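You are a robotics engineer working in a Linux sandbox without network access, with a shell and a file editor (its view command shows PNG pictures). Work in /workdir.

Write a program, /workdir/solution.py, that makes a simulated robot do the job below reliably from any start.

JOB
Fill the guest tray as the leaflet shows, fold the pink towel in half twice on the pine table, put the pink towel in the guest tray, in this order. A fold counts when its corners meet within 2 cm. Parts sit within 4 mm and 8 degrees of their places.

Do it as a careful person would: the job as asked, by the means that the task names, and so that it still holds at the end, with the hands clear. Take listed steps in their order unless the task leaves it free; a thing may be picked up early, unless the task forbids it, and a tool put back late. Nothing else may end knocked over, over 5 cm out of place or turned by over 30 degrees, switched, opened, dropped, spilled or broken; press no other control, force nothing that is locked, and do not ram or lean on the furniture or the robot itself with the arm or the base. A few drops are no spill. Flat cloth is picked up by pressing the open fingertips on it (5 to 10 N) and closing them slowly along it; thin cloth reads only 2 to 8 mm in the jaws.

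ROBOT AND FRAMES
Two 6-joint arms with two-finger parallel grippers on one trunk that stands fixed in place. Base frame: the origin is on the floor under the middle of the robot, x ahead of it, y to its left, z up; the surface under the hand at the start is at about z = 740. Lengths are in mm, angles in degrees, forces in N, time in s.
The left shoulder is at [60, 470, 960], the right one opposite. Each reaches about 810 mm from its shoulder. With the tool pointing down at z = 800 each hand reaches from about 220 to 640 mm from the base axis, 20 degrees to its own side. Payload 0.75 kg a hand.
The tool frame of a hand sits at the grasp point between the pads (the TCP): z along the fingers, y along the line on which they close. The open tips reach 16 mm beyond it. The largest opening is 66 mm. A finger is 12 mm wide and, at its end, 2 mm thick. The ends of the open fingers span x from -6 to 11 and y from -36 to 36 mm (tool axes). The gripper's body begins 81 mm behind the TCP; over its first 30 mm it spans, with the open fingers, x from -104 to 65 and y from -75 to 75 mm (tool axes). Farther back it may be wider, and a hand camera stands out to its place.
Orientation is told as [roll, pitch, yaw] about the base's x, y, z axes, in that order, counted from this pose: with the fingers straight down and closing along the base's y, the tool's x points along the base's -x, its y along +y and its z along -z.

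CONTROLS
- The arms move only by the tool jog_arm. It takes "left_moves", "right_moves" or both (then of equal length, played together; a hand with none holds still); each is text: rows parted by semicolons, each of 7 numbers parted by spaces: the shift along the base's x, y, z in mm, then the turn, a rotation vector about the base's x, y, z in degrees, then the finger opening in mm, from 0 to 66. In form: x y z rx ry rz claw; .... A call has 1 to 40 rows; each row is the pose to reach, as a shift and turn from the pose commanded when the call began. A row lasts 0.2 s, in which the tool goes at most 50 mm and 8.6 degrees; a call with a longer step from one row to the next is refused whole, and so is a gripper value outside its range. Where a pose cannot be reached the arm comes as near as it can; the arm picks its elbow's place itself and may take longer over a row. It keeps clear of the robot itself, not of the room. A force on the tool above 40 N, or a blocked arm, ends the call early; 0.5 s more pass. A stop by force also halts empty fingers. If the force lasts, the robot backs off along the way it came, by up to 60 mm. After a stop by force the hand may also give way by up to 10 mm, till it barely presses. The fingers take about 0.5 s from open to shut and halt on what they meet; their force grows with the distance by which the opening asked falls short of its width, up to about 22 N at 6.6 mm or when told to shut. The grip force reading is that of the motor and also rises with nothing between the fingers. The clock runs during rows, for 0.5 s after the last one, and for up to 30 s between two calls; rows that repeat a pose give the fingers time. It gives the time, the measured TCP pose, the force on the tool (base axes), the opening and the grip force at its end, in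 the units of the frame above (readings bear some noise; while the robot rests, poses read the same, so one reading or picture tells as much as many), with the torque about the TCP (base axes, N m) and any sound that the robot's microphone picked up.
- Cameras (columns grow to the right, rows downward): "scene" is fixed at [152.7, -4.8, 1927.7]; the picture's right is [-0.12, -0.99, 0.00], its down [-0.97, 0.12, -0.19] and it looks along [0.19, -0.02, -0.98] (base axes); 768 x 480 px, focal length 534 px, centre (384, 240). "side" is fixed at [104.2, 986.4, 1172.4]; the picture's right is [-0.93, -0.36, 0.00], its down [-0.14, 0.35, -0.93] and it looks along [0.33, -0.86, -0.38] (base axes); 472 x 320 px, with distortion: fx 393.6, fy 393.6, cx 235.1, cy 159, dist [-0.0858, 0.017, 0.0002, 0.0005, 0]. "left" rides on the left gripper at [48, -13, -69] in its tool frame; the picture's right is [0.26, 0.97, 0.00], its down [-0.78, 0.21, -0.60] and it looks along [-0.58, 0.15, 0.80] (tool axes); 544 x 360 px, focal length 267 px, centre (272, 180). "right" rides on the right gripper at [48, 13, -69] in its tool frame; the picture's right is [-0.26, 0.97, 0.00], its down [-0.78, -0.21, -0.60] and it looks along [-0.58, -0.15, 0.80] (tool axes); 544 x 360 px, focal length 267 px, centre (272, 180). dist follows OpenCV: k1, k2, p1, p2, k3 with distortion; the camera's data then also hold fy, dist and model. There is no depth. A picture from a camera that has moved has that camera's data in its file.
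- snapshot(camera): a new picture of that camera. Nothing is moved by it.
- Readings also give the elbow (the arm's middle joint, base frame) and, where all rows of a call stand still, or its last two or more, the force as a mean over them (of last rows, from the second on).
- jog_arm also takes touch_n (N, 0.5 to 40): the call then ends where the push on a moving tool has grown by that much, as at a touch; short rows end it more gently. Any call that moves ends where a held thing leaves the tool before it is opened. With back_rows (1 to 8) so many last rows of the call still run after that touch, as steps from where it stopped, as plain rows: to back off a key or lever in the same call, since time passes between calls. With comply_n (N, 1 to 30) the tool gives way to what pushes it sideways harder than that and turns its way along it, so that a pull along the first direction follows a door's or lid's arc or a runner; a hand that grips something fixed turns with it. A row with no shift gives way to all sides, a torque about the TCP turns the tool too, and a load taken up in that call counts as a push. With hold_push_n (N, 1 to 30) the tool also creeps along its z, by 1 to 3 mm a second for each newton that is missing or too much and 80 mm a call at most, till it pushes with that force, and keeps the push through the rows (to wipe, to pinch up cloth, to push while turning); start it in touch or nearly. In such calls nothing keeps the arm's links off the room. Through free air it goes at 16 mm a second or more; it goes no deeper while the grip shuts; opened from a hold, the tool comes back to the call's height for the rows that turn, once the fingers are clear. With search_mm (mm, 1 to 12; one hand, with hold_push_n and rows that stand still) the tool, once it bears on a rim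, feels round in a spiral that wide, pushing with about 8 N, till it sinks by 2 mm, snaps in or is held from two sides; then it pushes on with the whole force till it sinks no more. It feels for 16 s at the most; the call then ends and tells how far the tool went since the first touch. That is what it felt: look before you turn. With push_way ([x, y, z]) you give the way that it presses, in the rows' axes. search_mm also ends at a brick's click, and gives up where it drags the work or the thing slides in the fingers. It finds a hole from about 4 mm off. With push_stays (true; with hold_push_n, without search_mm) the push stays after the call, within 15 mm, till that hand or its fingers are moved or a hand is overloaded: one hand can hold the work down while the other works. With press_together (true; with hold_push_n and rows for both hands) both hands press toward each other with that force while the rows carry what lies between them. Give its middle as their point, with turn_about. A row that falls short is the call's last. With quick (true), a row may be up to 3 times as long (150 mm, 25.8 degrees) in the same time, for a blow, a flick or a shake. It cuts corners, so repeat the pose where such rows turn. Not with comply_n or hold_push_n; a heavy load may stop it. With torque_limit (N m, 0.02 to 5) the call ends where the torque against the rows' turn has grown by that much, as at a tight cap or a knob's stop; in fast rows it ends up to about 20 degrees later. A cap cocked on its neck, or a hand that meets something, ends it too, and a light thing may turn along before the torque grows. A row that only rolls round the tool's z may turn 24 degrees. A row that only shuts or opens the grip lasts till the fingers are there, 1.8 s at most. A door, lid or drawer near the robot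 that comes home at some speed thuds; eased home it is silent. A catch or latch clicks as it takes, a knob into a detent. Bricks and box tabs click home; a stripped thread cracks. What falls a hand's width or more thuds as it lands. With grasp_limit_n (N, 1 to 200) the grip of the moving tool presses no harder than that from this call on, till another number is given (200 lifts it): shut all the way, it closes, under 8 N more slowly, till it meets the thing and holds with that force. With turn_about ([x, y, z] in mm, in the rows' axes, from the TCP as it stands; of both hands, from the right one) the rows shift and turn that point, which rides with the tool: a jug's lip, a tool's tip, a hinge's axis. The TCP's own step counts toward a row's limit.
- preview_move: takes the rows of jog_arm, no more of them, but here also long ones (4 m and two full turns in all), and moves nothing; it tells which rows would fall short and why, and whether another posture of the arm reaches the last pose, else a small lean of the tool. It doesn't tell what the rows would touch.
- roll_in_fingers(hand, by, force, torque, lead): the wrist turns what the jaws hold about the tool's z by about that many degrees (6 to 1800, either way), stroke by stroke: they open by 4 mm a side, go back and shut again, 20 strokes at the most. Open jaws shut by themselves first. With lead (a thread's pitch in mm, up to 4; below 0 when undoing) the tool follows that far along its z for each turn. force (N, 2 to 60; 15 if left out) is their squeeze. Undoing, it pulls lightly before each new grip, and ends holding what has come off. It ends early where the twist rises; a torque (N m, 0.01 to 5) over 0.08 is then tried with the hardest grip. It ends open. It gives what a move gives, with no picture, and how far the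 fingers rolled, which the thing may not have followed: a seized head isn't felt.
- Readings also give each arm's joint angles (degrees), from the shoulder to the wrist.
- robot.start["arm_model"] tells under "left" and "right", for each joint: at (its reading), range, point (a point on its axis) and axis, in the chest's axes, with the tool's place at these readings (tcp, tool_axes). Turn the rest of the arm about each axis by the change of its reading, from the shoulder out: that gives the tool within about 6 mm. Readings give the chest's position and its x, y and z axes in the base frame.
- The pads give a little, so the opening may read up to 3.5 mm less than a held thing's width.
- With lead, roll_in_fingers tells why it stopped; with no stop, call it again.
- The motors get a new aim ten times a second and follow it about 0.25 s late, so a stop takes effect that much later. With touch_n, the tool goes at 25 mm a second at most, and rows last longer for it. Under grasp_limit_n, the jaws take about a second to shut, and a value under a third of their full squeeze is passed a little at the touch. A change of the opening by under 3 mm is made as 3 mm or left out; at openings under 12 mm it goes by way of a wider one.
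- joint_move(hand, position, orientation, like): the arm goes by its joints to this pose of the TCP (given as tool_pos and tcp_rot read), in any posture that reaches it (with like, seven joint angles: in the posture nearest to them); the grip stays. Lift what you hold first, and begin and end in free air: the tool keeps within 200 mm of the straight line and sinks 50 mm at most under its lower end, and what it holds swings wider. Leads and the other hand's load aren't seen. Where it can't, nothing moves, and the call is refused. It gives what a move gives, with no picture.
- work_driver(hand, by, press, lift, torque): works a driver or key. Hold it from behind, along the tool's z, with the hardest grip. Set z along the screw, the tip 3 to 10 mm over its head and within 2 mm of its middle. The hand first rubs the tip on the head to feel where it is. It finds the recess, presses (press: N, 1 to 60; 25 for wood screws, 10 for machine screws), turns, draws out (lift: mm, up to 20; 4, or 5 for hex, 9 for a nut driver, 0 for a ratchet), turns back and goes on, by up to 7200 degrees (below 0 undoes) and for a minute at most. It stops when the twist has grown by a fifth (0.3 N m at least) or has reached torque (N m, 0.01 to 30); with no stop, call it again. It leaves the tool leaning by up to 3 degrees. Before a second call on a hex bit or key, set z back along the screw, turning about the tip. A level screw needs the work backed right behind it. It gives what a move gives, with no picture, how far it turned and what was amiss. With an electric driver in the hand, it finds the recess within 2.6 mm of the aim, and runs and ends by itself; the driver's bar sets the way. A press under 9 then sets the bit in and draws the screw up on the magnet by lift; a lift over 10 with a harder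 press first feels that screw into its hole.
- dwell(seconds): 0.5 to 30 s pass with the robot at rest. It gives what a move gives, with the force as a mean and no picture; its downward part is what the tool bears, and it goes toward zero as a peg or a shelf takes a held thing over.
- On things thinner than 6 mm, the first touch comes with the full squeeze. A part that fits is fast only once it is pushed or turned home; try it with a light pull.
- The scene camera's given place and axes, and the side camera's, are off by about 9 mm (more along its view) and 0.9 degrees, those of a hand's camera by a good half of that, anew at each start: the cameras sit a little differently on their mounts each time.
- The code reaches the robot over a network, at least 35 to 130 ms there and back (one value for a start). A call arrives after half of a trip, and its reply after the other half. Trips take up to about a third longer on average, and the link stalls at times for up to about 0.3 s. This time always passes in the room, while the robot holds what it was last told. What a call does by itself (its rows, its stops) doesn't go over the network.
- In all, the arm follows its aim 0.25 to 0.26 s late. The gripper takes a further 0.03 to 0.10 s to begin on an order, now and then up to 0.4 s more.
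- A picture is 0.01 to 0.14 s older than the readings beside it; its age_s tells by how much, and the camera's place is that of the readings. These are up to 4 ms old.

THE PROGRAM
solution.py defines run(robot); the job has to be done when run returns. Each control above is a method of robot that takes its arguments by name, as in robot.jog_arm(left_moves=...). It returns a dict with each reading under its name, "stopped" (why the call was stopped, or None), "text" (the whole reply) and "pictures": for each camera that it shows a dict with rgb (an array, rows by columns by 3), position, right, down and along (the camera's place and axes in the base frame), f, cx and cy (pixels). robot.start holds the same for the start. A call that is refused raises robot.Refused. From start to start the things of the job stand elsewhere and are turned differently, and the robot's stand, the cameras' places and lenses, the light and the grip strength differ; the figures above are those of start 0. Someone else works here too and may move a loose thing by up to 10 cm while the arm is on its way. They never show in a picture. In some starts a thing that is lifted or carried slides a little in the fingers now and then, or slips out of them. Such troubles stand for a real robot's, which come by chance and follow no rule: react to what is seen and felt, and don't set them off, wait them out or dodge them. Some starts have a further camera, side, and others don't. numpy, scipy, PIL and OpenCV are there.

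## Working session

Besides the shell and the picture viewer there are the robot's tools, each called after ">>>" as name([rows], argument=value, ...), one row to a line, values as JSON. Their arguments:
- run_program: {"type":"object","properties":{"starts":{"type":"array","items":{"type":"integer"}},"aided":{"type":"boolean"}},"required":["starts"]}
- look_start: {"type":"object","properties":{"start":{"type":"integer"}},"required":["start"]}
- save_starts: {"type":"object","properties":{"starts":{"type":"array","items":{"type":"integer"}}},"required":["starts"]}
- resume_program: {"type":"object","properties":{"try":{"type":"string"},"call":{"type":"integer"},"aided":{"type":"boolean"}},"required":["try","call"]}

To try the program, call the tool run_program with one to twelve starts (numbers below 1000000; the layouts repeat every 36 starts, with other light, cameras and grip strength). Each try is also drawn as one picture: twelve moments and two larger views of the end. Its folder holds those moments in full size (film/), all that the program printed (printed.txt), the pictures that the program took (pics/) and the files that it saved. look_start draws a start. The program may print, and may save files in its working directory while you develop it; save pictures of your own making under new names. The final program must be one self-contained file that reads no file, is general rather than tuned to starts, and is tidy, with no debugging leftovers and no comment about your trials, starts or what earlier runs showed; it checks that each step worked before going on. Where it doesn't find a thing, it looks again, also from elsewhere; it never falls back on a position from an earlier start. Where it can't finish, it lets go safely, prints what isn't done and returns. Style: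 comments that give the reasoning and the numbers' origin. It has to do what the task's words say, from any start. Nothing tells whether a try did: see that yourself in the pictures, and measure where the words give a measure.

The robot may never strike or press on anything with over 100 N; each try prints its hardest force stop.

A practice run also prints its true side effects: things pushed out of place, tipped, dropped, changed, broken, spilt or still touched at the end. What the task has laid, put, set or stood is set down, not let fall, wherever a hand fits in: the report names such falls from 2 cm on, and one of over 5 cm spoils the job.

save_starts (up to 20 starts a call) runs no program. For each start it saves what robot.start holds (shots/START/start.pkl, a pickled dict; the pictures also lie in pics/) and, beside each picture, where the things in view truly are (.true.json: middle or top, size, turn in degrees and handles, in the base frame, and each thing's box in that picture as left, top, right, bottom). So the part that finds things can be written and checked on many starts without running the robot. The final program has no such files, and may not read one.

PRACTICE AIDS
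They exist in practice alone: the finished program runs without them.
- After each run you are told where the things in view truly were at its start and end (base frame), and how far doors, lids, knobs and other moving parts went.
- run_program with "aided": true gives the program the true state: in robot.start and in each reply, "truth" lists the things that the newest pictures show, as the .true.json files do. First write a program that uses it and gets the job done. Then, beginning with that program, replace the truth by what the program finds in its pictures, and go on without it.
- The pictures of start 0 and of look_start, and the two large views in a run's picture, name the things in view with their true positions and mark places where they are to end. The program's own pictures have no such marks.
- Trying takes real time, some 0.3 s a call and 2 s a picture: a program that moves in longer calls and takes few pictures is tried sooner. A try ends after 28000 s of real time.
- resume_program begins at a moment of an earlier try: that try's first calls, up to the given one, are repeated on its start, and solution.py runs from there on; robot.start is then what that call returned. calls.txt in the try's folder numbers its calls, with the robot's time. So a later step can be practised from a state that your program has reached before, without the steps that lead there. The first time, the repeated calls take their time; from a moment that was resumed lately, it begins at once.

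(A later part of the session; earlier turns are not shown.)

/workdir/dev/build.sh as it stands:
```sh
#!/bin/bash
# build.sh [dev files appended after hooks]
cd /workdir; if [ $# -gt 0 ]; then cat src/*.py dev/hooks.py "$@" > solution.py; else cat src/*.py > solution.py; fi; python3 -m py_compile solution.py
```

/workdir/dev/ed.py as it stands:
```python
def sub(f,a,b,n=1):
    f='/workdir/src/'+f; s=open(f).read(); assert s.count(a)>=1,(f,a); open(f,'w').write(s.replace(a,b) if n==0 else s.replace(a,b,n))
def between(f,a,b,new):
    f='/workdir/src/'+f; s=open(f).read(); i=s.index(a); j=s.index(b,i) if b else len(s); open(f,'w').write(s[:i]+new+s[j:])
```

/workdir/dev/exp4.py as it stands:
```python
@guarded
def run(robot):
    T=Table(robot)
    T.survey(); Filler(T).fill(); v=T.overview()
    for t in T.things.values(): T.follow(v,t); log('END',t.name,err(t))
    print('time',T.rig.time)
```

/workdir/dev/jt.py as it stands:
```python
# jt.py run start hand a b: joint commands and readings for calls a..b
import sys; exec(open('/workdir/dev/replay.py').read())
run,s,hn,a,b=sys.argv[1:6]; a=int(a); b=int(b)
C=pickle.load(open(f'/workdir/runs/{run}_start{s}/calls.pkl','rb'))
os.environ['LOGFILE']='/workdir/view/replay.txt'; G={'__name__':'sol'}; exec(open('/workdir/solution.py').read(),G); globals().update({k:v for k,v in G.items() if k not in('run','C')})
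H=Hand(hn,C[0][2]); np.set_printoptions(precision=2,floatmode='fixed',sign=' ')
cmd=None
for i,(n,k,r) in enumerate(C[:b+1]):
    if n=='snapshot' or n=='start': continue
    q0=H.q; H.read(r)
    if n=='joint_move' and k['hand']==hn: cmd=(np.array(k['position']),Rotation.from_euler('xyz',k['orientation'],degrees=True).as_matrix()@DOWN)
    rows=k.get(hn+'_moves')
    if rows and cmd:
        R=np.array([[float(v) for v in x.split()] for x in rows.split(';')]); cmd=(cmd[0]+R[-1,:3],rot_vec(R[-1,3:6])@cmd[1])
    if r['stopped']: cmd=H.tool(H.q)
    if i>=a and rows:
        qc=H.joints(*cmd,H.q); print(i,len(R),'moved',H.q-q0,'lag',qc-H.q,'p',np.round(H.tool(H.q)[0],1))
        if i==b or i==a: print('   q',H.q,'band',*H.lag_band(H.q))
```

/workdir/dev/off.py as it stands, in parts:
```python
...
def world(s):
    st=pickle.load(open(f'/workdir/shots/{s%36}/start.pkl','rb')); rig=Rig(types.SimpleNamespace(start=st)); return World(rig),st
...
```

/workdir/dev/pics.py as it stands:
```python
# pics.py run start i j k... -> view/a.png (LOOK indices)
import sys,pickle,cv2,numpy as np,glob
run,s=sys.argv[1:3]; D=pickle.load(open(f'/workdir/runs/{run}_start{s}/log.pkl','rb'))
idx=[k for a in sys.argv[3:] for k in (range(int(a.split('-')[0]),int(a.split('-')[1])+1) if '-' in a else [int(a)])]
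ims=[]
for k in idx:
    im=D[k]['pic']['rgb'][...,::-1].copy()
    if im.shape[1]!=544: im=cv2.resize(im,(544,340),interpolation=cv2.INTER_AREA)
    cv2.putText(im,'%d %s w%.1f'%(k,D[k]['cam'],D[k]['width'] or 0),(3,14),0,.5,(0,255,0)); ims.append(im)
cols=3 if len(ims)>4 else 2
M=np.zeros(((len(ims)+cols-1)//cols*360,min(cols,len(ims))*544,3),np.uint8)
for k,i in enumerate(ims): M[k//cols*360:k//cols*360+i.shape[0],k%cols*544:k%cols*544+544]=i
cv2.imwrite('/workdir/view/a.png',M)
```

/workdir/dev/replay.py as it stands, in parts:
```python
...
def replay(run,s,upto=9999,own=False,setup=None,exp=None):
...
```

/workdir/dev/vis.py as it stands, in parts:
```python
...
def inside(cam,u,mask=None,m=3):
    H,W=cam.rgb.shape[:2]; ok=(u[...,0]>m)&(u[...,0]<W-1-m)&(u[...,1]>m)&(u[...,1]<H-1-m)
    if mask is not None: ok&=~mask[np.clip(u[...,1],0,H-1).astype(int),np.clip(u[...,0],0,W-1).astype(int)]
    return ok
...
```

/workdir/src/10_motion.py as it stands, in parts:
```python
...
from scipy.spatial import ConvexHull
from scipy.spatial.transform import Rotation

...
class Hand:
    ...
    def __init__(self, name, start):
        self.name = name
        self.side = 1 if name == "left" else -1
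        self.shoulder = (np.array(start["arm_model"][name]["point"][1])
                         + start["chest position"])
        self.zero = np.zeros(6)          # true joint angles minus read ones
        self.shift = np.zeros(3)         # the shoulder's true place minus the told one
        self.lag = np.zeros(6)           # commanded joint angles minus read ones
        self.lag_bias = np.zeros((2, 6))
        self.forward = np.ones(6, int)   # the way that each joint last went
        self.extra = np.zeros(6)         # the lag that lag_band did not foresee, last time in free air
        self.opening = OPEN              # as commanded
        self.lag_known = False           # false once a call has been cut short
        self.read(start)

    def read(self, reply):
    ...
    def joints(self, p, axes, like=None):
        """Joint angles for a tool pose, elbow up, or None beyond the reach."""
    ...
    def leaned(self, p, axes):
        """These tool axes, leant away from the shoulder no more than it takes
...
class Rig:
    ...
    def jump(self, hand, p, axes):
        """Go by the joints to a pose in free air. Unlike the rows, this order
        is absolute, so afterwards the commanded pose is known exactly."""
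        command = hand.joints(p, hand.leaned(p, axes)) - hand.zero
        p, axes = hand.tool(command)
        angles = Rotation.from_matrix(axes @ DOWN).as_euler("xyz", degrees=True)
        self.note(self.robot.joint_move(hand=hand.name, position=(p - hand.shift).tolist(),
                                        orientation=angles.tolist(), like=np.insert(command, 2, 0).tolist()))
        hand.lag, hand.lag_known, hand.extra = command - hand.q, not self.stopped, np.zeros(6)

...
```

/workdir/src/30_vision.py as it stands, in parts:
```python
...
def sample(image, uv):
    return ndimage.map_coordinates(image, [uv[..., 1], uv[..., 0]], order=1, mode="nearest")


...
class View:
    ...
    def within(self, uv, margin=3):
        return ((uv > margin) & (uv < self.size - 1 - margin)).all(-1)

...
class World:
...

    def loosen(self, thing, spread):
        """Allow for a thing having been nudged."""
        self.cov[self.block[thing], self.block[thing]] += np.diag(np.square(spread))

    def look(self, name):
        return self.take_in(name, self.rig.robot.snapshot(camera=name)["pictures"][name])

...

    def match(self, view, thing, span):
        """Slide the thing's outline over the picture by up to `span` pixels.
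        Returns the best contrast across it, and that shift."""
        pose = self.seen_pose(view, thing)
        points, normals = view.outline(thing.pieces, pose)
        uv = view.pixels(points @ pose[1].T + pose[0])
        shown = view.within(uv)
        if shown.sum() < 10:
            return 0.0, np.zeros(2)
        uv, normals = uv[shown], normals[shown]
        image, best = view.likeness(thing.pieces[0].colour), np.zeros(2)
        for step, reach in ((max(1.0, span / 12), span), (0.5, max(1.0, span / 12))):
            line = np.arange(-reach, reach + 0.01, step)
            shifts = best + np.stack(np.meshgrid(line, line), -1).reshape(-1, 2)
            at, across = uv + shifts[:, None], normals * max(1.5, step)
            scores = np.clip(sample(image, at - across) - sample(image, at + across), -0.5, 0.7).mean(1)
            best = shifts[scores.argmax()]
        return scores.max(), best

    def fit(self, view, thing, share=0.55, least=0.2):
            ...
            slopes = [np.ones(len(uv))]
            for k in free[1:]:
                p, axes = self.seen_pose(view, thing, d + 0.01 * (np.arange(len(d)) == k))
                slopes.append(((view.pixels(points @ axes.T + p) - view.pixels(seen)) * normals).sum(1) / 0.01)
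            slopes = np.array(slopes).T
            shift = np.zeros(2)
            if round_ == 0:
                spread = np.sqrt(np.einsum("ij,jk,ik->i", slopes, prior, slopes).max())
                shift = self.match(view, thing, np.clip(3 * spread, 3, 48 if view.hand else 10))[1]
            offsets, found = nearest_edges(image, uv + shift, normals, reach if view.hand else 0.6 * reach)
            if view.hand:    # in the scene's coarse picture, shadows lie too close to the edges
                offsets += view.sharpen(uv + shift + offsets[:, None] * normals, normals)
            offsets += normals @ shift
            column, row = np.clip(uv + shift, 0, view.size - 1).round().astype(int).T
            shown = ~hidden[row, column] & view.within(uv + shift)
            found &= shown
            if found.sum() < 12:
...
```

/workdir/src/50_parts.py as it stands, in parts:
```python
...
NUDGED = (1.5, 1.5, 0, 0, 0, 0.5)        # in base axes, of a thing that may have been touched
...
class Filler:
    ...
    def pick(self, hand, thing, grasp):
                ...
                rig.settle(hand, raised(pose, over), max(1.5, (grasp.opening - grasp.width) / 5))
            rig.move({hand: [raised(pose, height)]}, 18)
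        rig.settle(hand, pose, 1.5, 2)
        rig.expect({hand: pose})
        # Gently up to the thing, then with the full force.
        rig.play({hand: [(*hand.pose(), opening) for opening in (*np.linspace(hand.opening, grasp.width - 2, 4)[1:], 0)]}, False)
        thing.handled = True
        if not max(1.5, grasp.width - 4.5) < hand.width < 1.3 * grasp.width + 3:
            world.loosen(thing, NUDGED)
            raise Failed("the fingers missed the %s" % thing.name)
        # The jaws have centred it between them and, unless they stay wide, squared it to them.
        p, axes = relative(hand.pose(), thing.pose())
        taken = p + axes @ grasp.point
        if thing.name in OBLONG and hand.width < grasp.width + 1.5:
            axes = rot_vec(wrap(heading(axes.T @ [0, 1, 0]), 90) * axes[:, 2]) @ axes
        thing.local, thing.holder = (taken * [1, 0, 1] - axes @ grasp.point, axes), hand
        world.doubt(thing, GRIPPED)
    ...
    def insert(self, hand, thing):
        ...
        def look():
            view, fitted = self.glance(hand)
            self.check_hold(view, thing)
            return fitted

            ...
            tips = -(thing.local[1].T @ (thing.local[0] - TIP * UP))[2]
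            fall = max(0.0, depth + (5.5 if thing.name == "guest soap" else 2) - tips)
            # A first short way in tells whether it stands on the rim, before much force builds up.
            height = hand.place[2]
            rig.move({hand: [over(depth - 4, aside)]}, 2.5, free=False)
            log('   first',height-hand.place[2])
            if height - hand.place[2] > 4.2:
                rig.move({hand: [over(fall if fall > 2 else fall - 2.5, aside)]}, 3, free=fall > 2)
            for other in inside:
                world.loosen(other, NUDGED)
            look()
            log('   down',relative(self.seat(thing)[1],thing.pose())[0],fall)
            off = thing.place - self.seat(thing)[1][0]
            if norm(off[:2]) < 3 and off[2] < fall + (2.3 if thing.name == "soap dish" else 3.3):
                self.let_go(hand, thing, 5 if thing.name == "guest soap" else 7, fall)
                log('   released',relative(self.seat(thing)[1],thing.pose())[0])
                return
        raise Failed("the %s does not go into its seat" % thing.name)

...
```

```bash
cd /workdir; for n in 56 76 92; do grep -A9 "LOOK $n " runs/019_start2/log.txt | grep "LOOK\|tumb\|tray"; done;  for n in 39 54 69 70 71; do grep -A9 "LOOK $n " runs/019_start17/log.txt | grep "LOOK\|soap\|tray"; done; python3 dev/pics.py 019 2 55 75 87 88 90 91
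```

```text
LOOK 56 scene t=280.8 call 220
   fit guest tray True 119/130/261 chi 0.2 sd 0.18 err [ 0.4  0.1 -0. ] yaw -0.1 tilt 0.2/0
   fit tumbler True 27/35/36 chi 6.0 sd 0.32 err [-0.3 -0.1  0.8] tilt 1.0/0
LOOK 57 left t=286.3 call 222
LOOK 76 scene t=389.1 call 307
   fit guest tray True 84/98/261 chi 0.1 sd 0.19 err [ 0.7 -0.1 -0.1] yaw -0.1 tilt 0.2/0
   fit tumbler True 29/34/36 chi 4.5 sd 0.38 err [ 0.3 -0.5  0.6] tilt 0.1/0
LOOK 77 left t=394.3 call 309
LOOK 92 scene t=479.8 call 378
   fit guest tray True 55/87/261 chi 26.6 sd 0.21 err [ 7.3 -8.6 -0.1] yaw -0.1 tilt 0.1/0
   fit tumbler True 28/33/36 chi 2.4 sd 0.47 err [ 1.2 -0.1  0.5] tilt 0.1/0
LOOK 93 right t=484.2 call 380
   fit guest tray False 35/59/314 chi 48.5 sd 0.11 
LOOK 39 scene t=179.7 call 147
   fit guest tray True 142/155/230 chi 0.3 sd 0.13 err [ 5.8 -1.1  0.1] yaw -0.3 tilt 0.0/0
   fit soap dish True 41/41/44 chi 1.8 sd 0.25 err [ 5.3 -1.2 -0.8] yaw -0.3 tilt 0.2/0
   fit guest soap True 37/52/52 chi 6.5 sd 0.43 err [ 4.1 -1.5 -0. ] yaw -0.0 tilt 0.7/0
LOOK 40 left t=184.5 call 149
LOOK 54 scene t=256.6 call 210
   fit guest tray True 98/107/230 chi 0.3 sd 0.16 err [ 6.6 -1.3 -0. ] yaw -0.3 tilt 0.1/0
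   fit soap dish True 41/41/44 chi 1.2 sd 0.24 err [ 6.3 -1.9 -1. ] yaw -0.1 tilt 0.2/0
   fit guest soap True 44/52/52 chi 8.8 sd 0.34 err [ 1.4 -1.8  0.2] yaw -0.1 tilt 1.1/0
LOOK 55 left t=261.0 call 212
LOOK 69 scene t=334.8 call 275
   fit guest tray True 69/79/230 chi 0.7 sd 0.17 err [ 6.2 -1.4  0. ] yaw -0.3 tilt 0.1/0
   fit soap dish True 27/27/44 chi 0.9 sd 0.23 err [ 6.8 -2.8 -0.9] yaw 0.2 tilt 0.1/0
   fit guest soap True 43/52/52 chi 2.5 sd 0.26 err [ 0.5 -2.2  0.2] yaw -0.2 tilt 1.3/0
PLAN guest soap right tilt 0 w 40 spot None 
LOOK 70 right t=337.8 call 277
   fit guest tray True 114/115/346 chi 0.6 sd 0.18 err [ 6.2 -1.3  0.1] yaw -0.2 tilt 0.1/0
LOOK 70 right t=337.8 call 277
   fit guest tray True 114/115/346 chi 0.6 sd 0.18 err [ 6.2 -1.3  0.1] yaw -0.2 tilt 0.1/0
   fit soap dish True 54/54/54 chi 2.6 sd 0.12 err [ 6.2 -1.8 -0.9] yaw -0.0 tilt 0.1/0
   fit guest soap True 41/60/60 chi 34.9 sd 0.24 err [ 2.4 -0.9  1.5] yaw 0.0 tilt 1.5/0
LOOK 71 right t=339.3 call 279
   fit guest tray True 127/129/379 chi 0.3 sd 0.24 err [ 5.8 -1.5  0. ] yaw -0.1 tilt 0.1/0
   fit soap dish True 75/75/75 chi 0.5 sd 0.17 err [ 5.7 -2.  -1. ] yaw -0.1 tilt 0.2/0
LOOK 71 right t=339.3 call 279
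   fit guest tray True 127/129/379 chi 0.3 sd 0.24 err [ 5.8 -1.5  0. ] yaw -0.1 tilt 0.1/0
   fit soap dish True 75/75/75 chi 0.5 sd 0.17 err [ 5.7 -2.  -1. ] yaw -0.1 tilt 0.2/0
   fit guest soap True 55/72/76 chi 5.6 sd 0.27 err [ 2.7 -0.9  1.5] yaw 0.2 tilt 0.9/0
LOOK 72 right t=345.0 call 284
   fit guest soap True 69/69/84 chi 5.6 sd 0.43 err [ 4.8 -1.1  0.2] yaw 0.3 tilt 0.7/0
LOOK 73 right t=346.8 call 287
   fit guest tray True 77/88/364 chi 0.8 sd 0.17 err [ 5.7 -1.6  0. ] yaw -0.2 tilt 0.1/0
```

View /workdir/view/a.png

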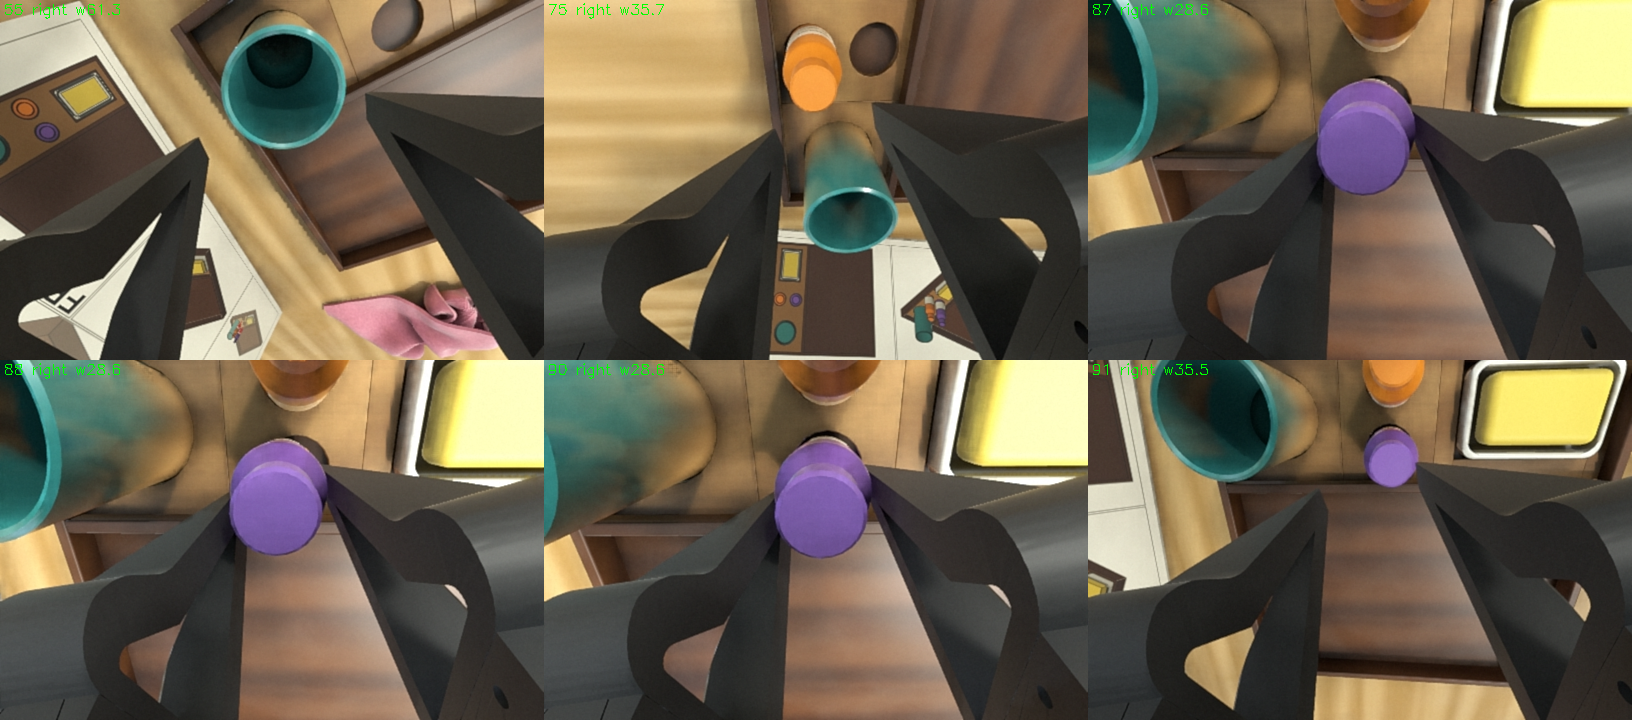

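```bash
cd /workdir; cat dev/fits.py; python3 dev/fits.py 019 2 76:tray 92:tray 93:tray 88:tray 2>&1 | tail -3
```

```text
# fits.py run start look[:name] ... : draw the last fit at these looks (own solution unless NEW=1)
import sys; exec(open('/workdir/dev/replay.py').read())
run,s=sys.argv[1:3]; want=[(int(a.split(':')[0]),a.split(':')[1]) for a in sys.argv[3:]]; ims={}
def setup(G):
    def f(W,v,t,ok,L):
        for k,n in want:
            if k==len(G['REC'])-1 and t.name.endswith(n):
                m=v.likeness(t.pieces[0].colour); m=np.uint8(np.dstack([np.clip(m if m.max()>0 else m/3+1,0,1)*255]*3))
                ims[k,n]=[draw(v,L,k=1.4),draw(v,L,cv2.resize(m,None,fx=1.4,fy=1.4),k=1.4)]; print(k,n,ok,L and (L['good'].sum(),L['shown'].sum(),L['chi']))
    G['ONFIT'].append(f)
replay(run,s,max(want)[0],own='NEW' not in os.environ,setup=setup); save('/workdir/view/a.png',sum(ims.values(),[]),2)
88 tray False (np.int64(13), np.int64(17), np.float64(4.849303926044453))
92 tray True (np.int64(55), np.int64(87), np.float64(26.591107988318743))
93 tray False (np.int64(35), np.int64(59), np.float64(48.47529256390689))
```

View /workdir/view/a.png

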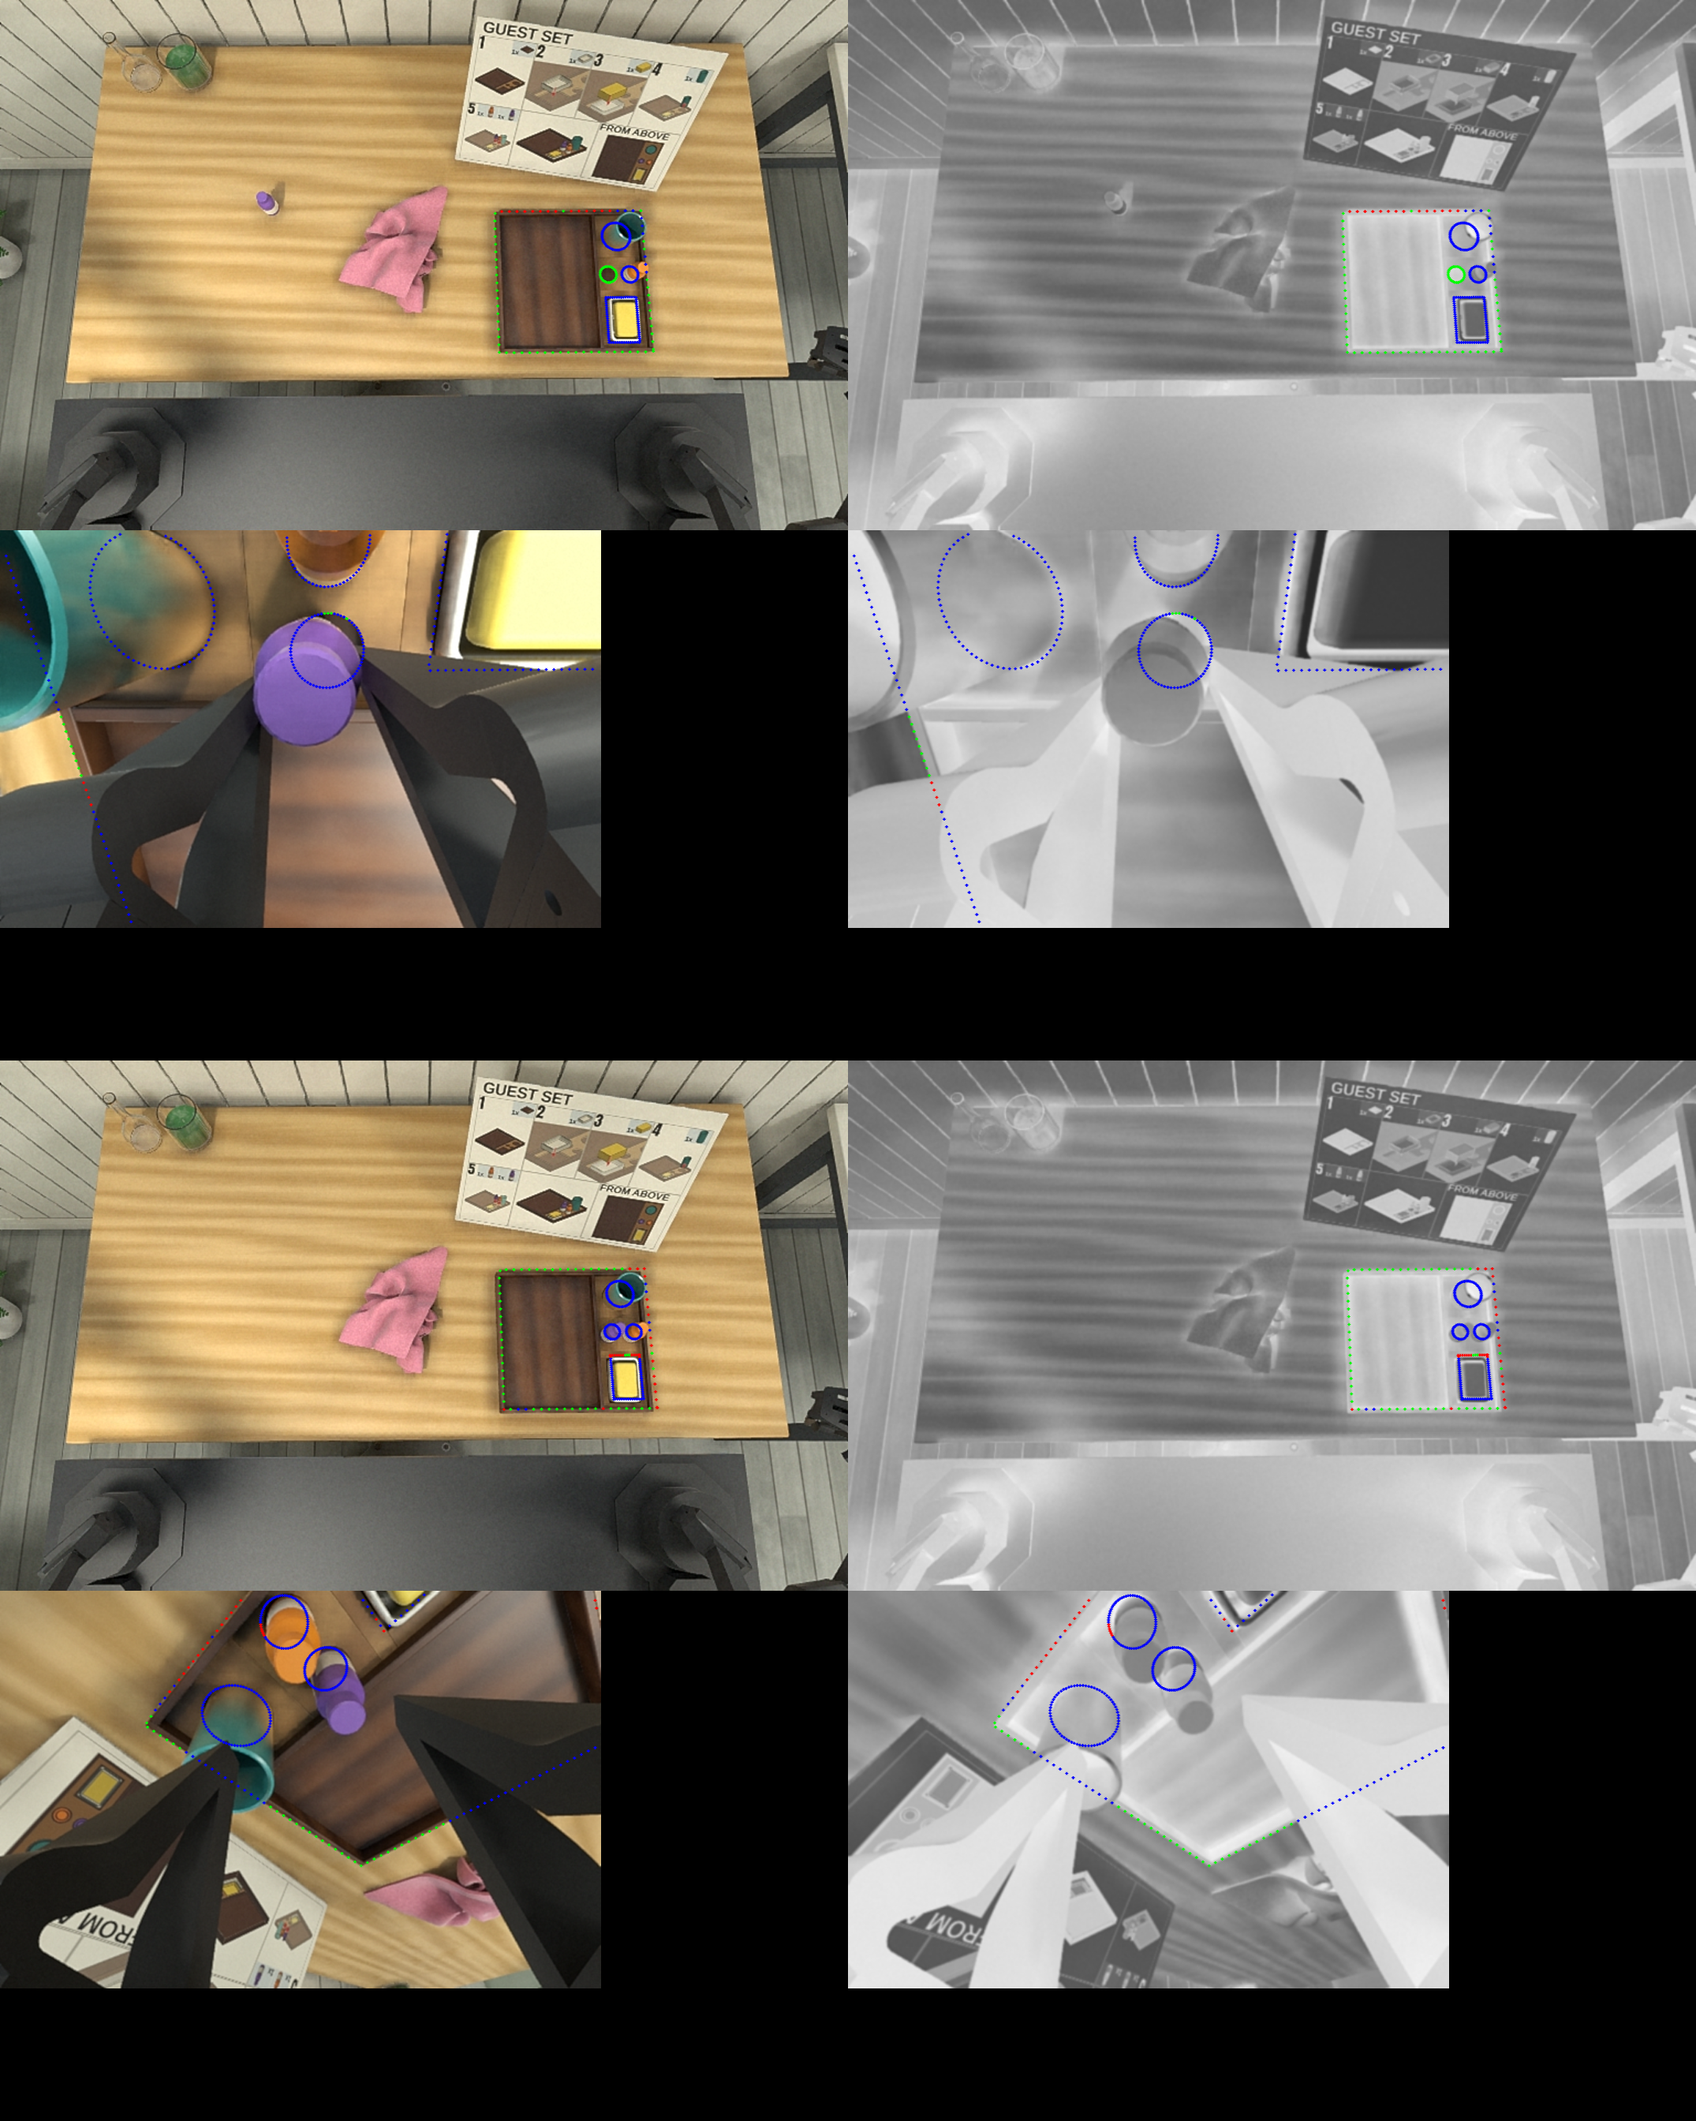

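```bash
cd /workdir; cat > /tmp/e5.py <<'EOF'
exec(open('dev/ed.py').read())
P='50_parts.py'; V='30_vision.py'
between(V,"    def loosen(self","    def look(self",'''    def loosen(self, things, spread):
        """Allow for some things having been nudged as one."""
        together = np.zeros((len(self.cov), 6))
        for thing in things:
            together[self.block[thing]] = np.eye(6)
            together[self.block[thing]][:3, 3:] = np.radians(np.cross(np.eye(3), thing.place - things[0].place)).T
        self.cov += together @ np.diag(np.square(spread)) @ together.T

''')
sub(V,'''    def match(self, view, thing, span):''','''    def match(self, view, thing, span, hidden=None):''')
sub(V,'''        shown = view.within(uv)
        if shown.sum() < 10:''','''        shown = view.within(uv)
        if hidden is not None:
            shown &= sample(np.float32(hidden), uv) < 0.5
        if shown.sum() < 10:''')
sub(V,"np.clip(3 * spread, 3, 48 if view.hand else 10))[1]","np.clip(3 * spread, 3, 48 if view.hand else 10), hidden)[1]")
sub(P,"world.loosen(thing, NUDGED)","world.loosen([thing], NUDGED)")
sub(P,'''            for other in inside:
                world.loosen(other, NUDGED)
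''','''            world.loosen(inside, NUDGED)
            for other in inside[1:]:
                world.loosen([other], 0.2 * np.array(NUDGED))
''')
EOF
python3 /tmp/e5.py && dev/build.sh dev/exp4.py; python3 dev/jt.py 019 17 right 286 304 | cut -c1-170
```

```text
286 1 moved [-0.17 -0.25 -0.03  1.67  0.75 -0.44] lag [ 0.01 -1.78 -0.72  0.08  0.35  0.35] p [ 369.90 -478.90  813.30]
   q [ -2.05  11.37 128.51   1.06  40.46  -3.55] band [-0.17 -1.92 -0.60 -0.17 -0.33 -0.12] [ 0.17 -0.14  0.18  0.17  0.02  0.20]
288 5 moved [ 0.02  2.17  1.22 -1.48 -2.75  0.36] lag [-0.04  0.17 -0.34  0.23  0.20 -0.21] p [ 364.20 -481.90  797.60]
290 5 moved [-0.14  0.04 -0.99  1.84  0.51 -0.69] lag [ 0.02  0.04  0.09  0.20 -0.25 -0.04] p [ 370.00 -478.90  800.50]
291 5 moved [ 0.12 -0.14  0.57 -1.77 -0.70  0.32] lag [ 0.00  0.10 -0.19  0.01  0.07  0.03] p [ 368.30 -482.00  799.40]
292 5 moved [ 0.12  0.15 -0.46  1.62  0.57  0.24] lag [-0.19  0.00  0.10  0.27 -0.26 -0.41] p [ 369.60 -477.90  800.10]
293 5 moved [-0.19  0.01  0.38 -1.97 -0.56 -0.34] lag [-0.10 -0.09 -0.11  0.21  0.08 -0.15] p [ 368.40 -483.10  798.80]
295 5 moved [-0.09 -0.22 -0.31  2.30  0.51 -0.21] lag [ 0.03  0.01  0.10  0.14 -0.26  0.05] p [ 369.80 -478.70  801.00]
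296 5 moved [ 0.18  0.13  0.18 -2.28 -0.49  0.57] lag [ 0.02 -0.03  0.01 -0.00 -0.01 -0.02] p [ 369.60 -482.60  799.70]
297 5 moved [ 0.02 -0.02 -0.11  1.95  0.40 -0.02] lag [-0.06 -0.03  0.12  0.38 -0.24 -0.38] p [ 369.30 -478.30  800.20]
298 5 moved [ 0.00 -0.03  0.14 -2.30 -0.19 -0.18] lag [-0.07 -0.01  0.01  0.20 -0.18 -0.15] p [ 368.80 -483.20  799.90]
300 5 moved [ 0.05 -0.08 -0.14  2.65  0.01  0.06] lag [-0.23  0.05  0.13  0.31 -0.23 -0.45] p [ 370.30 -477.30  800.80]
301 5 moved [-0.36  0.26  0.09 -2.48 -0.23 -0.39] lag [ 0.08 -0.15  0.06 -0.03  0.02  0.13] p [ 369.40 -484.50  799.10]
302 5 moved [ 0.23 -0.28  0.08  2.64  0.20  0.14] lag [ 0.02 -0.03  0.01  0.04 -0.05  0.02] p [ 369.20 -477.60  800.40]
303 5 moved [-0.04  0.04 -0.17 -2.80  0.23  0.38] lag [ 0.07 -0.17  0.40  0.04 -0.41 -0.02] p [ 369.30 -483.80  800.70]
```

```bash
cd /workdir; cat dev/replay.py | head -30; cat > dev/t21.py <<'EOF'
exec(open('/workdir/dev/replay.py').read())
def setup(G):
    Rig=G['Rig']; p=Rig.play
    def play(self,paths,*a,**k):
        h=self.right; n=len(G['CALLS'])
        if n>=286 and h in paths:
            pose=paths[h][-1]; aim=h.joints(pose[0],h.leaned(pose[0],pose[1]),h.q+h.zero)-h.zero; e=h.extra.copy()
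        p(self,paths,*a,**k)
        if n>=286 and h in paths:
            np.set_printoptions(precision=2); print(n,'aim',aim,'q-aim',h.q-aim,'lag',h.lag,'extra',h.extra,h.forward)
    Rig.play=play
replay('019','17',76,setup=setup)
EOF
python3 dev/t21.py 2>&1 | tail -12 | cut -c1-230
```

```text
# exec this; replay(run,start,upto=look index,own=False) re-runs the program on the recorded replies; returns its globals (G['ONFIT'] hooks via setup)
import os,pickle,glob,types,cv2,numpy as np
class Done(BaseException): pass
def replay(run,s,upto=9999,own=False,setup=None,exp=None):
    os.environ['LOGFILE']='/workdir/view/replay.txt'; d=f'/workdir/runs/{run}_start{s}'
    C=pickle.load(open(d+'/calls.pkl','rb')); G={'__name__':'sol'}
    exec(compile(open(d+'/solution.py' if own else '/workdir/solution.py').read(),'solution.py','exec'),G)
    class R:
        start=C[0][2]; Refused=type('Refused',(Exception,),{}); k=0
        def __getattr__(s,n):
            def f(**kw):
                if n=='snapshot':
                    if len(G['REC'])>upto: raise Done
                    while s.k+1<len(C) and C[s.k+1][0]!=n: s.k+=1; G['TABLE'].rig.note(C[s.k][2])
                elif s.k+1<len(C) and C[s.k+1][0]=='snapshot': return [c for c in C[:s.k+1] if c[0]!='snapshot'][-1][2]
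                s.k+=1
                if s.k>=len(C): raise Done
                if n=='snapshot' and C[s.k][1]!=kw: print('diverged at look',len(G['REC'])); raise Done
                return C[s.k][2]
            return f
    init=G['Table'].__init__
    def keep(self,robot): init(self,robot); G['TABLE']=self
    G['Table'].__init__=keep
    if setup: setup(G)
    try: G['run'](R())
    except Done: pass
    return G
def draw(view,L,im=None,k=1.5):
    if im is None: im=cv2.resize(view.rgb,None,fx=k,fy=k,interpolation=cv2.INTER_CUBIC)
    for u,g,s in zip(L['uv'],L['good'],L['shown']) if L else ():
diverged at look 35
```

```bash
cd /workdir; sed -i "s/replay('019','17',76,setup=setup)/replay('019','17',76,own=True,setup=setup)/" dev/t21.py; python3 dev/t21.py 2>&1 | tail -10 | cut -c1-250
```

```text
292 aim [ -2.07  13.4  129.07  -0.02  37.85  -3.5 ] q-aim [ 0.14  0.19 -0.21  1.29  0.25  0.18] lag [-0.   -3.24  0.76 -2.04  0.35  1.83] extra [-0.01 -0.65 -0.02 -1.5   0.06  0.42] [0 1 1 1 0 0]
293 aim [ -2.07  13.4  129.07  -0.02  37.85  -3.5 ] q-aim [-0.05  0.2   0.17 -0.68 -0.32 -0.16] lag [ 0.05 -3.34  0.59 -1.99  0.66  1.92] extra [ 0.05 -0.74 -0.19 -0.47  0.37  0.51] [0 1 1 0 0 0]
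295 aim [ -2.03  13.37 129.06  -0.11  37.8   -3.39] q-aim [-0.18  0.01 -0.13  1.71  0.25 -0.47] lag [ 0.22 -3.22  0.75 -2.18  0.35  2.3 ] extra [ 0.21 -0.63 -0.03 -1.5   0.06  0.89] [0 1 1 1 0 0]
296 aim [ -2.03  13.37 129.06  -0.11  37.8   -3.39] q-aim [ 0.    0.14  0.05 -0.57 -0.24  0.1 ] lag [ 0.18 -3.27  0.71 -2.23  0.59  2.06] extra [ 0.18 -0.67 -0.08 -0.58  0.29  0.65] [0 1 1 0 0 0]
297 aim [ -2.03  13.37 129.06  -0.11  37.8   -3.39] q-aim [ 0.03  0.12 -0.06  1.38  0.16  0.08] lag [ 0.13 -3.28  0.78 -1.95  0.38  1.87] extra [ 0.12 -0.68 -0.   -1.5   0.09  0.46] [0 1 1 1 0 0]
298 aim [ -2.03  13.37 129.06  -0.11  37.8   -3.39] q-aim [ 0.03  0.09  0.08 -0.92 -0.04 -0.1 ] lag [ 0.08 -3.26  0.71 -1.99  0.4   1.9 ] extra [ 0.08 -0.66 -0.08 -0.27  0.11  0.49] [0 1 1 0 0 0]
300 aim [ -2.05  13.34 129.06  -0.1   37.77  -3.42] q-aim [ 0.1   0.04 -0.07  1.72  0.   -0.01] lag [-0.03 -3.19  0.79 -2.03  0.38  1.83] extra [-0.04 -0.6   0.   -1.5   0.09  0.42] [0 1 1 1 0 0]
301 aim [ -2.05  13.34 129.06  -0.1   37.77  -3.42] q-aim [-0.26  0.3   0.03 -0.76 -0.23 -0.4 ] lag [ 0.23 -3.39  0.76 -2.22  0.6   2.17] extra [ 0.22 -0.8  -0.02 -0.4   0.31  0.76] [0 1 1 0 0 0]
302 aim [ -2.05  13.34 129.06  -0.1   37.77  -3.42] q-aim [-0.02  0.01  0.1   1.88 -0.03 -0.26] lag [ 0.21 -3.27  0.66 -2.3   0.58  2.3 ] extra [ 0.21 -0.68 -0.12 -1.5   0.29  0.89] [0 1 1 1 0 0]
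303 aim [ -2.07  13.13 129.41  -0.1   37.63  -3.44] q-aim [-0.05  0.26 -0.41 -0.92  0.34  0.13] lag [ 0.23 -3.42  1.09 -2.16  0.19  2.03] extra [ 0.22 -0.83  0.31 -0.27 -0.1   0.62] [0 1 1 0 0 0]
```

```bash
cd /workdir; cat > dev/t21.py <<'EOF'
import sys
exec(open('/workdir/dev/replay.py').read())
def setup(G):
    Rig=G['Rig']; S={'cmd':None,'k':0,'d':np.zeros(6)}; Rot=G['Rotation']
    def wrap(name):
        p=getattr(Rig,name)
        def f(self,*a,**k):
            p(self,*a,**k); h=self.right; C=G['CALLS']
            for n,kw,r in C[S['k']:]:
                if n=='joint_move' and kw['hand']=='right': S['cmd']=(np.array(kw['position']),Rot.from_euler('xyz',kw['orientation'],degrees=True).as_matrix()@G['DOWN'])
                if 'right_moves' in kw and S['cmd']:
                    R=np.array([float(v) for v in kw['right_moves'].split(';')[-1].split()]); S['cmd']=(S['cmd'][0]+R[:3],G['rot_vec'](R[3:6])@S['cmd'][1])
            S['k']=len(C)
            if S['cmd']:
                d=h.joints(S['cmd'][0]+h.shift,S['cmd'][1],h.q)-h.q-h.lag
                np.set_printoptions(precision=2)
                if np.abs(d-S['d']).max()>.3: print(len(C)-1,name,'d',d,'q',h.q); S['d']=d
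        setattr(Rig,name,f)
    for n in ('play','grip','jump'): wrap(n)
replay(sys.argv[1],sys.argv[2],int(sys.argv[3]),own=True,setup=setup)
EOF
python3 dev/t21.py 019 17 76 2>&1 | head -20 | cut -c1-250
```

```text
24 play d [ 0.13 -0.11  0.34 -0.04 -0.14  0.14] q [-42.74 -23.23 120.76  -0.13  83.73 -24.32]
43 play d [ 0.08 -0.3   0.66  0.09 -0.32 -0.03] q [-42.69 -23.04 120.43  -0.26  83.92 -24.15]
45 play d [ 0.15  0.5  -0.53  0.06  0.08  0.03] q [ 61.1   50.52  52.48   5.7   72.61 -45.64]
56 play d [ 0.18  0.38 -0.21  0.08 -0.13  0.02] q [ 56.69  34.06  82.84   4.43  58.08 -33.22]
62 play d [ 0.31  0.32  0.13  0.09 -0.44  0.13] q [ 29.27   7.24 126.95   0.84  39.63  -7.44]
78 play d [ 0.08 -0.31  0.66  0.09 -0.31 -0.03] q [-43.17 -24.38 121.45  -0.24  83.92 -24.64]
85 play d [ 0.11 -0.21  1.02  0.15 -0.42 -0.01] q [-43.2  -24.48 121.09  -0.29  84.03 -24.67]
109 play d [ 0.02  0.12  1.2   0.16 -0.48 -0.09] q [-43.12 -24.81 120.91  -0.31  84.09 -24.59]
113 play d [ 0.65  0.71  0.16 -0.99 -1.02  0.94] q [  62.     35.9    79.46   -1.04   65.69 -139.87]
117 play d [ 0.65  0.88 -0.18 -1.04 -0.89  1.1 ] q [  61.17   43.45   81.7    -0.29   57.25 -140.69]
123 play d [ 0.66  0.73  0.13 -1.04 -1.03  1.04] q [  61.09   38.43   81.52   -1.05   61.95 -140.92]
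126 play d [ 0.76  1.02 -0.13 -1.   -0.54  1.18] q [  53.66   24.58   99.36   -0.68   58.72 -108.28]
129 play d [ 0.69  1.33 -0.26 -0.5  -0.23  0.9 ] q [ 37.23  12.74 118.95  -0.12  50.46 -64.67]
131 play d [ 0.5   1.36 -0.12  0.01 -0.32  0.38] q [ 22.33   7.65 126.52   0.9   47.54 -40.07]
132 play d [ 0.37  1.31 -0.01  0.27 -0.4   0.07] q [ 13.83   5.81 128.51   0.95  46.5  -28.83]
133 play d [ 0.22  1.22  0.11  0.53 -0.5  -0.28] q [  5.21   5.77 128.76   1.57  46.22 -17.28]
134 play d [ 0.07  1.12  0.2   0.77 -0.57 -0.6 ] q [ -2.95   7.38 127.66   1.75  45.67  -5.58]
146 play d [-0.06  0.18  1.17  0.25 -0.47 -0.18] q [-43.37 -24.85 121.93  -0.27  84.22 -24.63]
152 play d [ 0.02  0.3   1.51  0.31 -0.57 -0.1 ] q [-43.45 -24.97 121.6   -0.33  84.32 -24.71]
168 play d [ 0.13  0.64  1.57  0.27 -0.65 -0.09] q [-43.55 -25.31 121.54  -0.29  84.4  -24.72]
```

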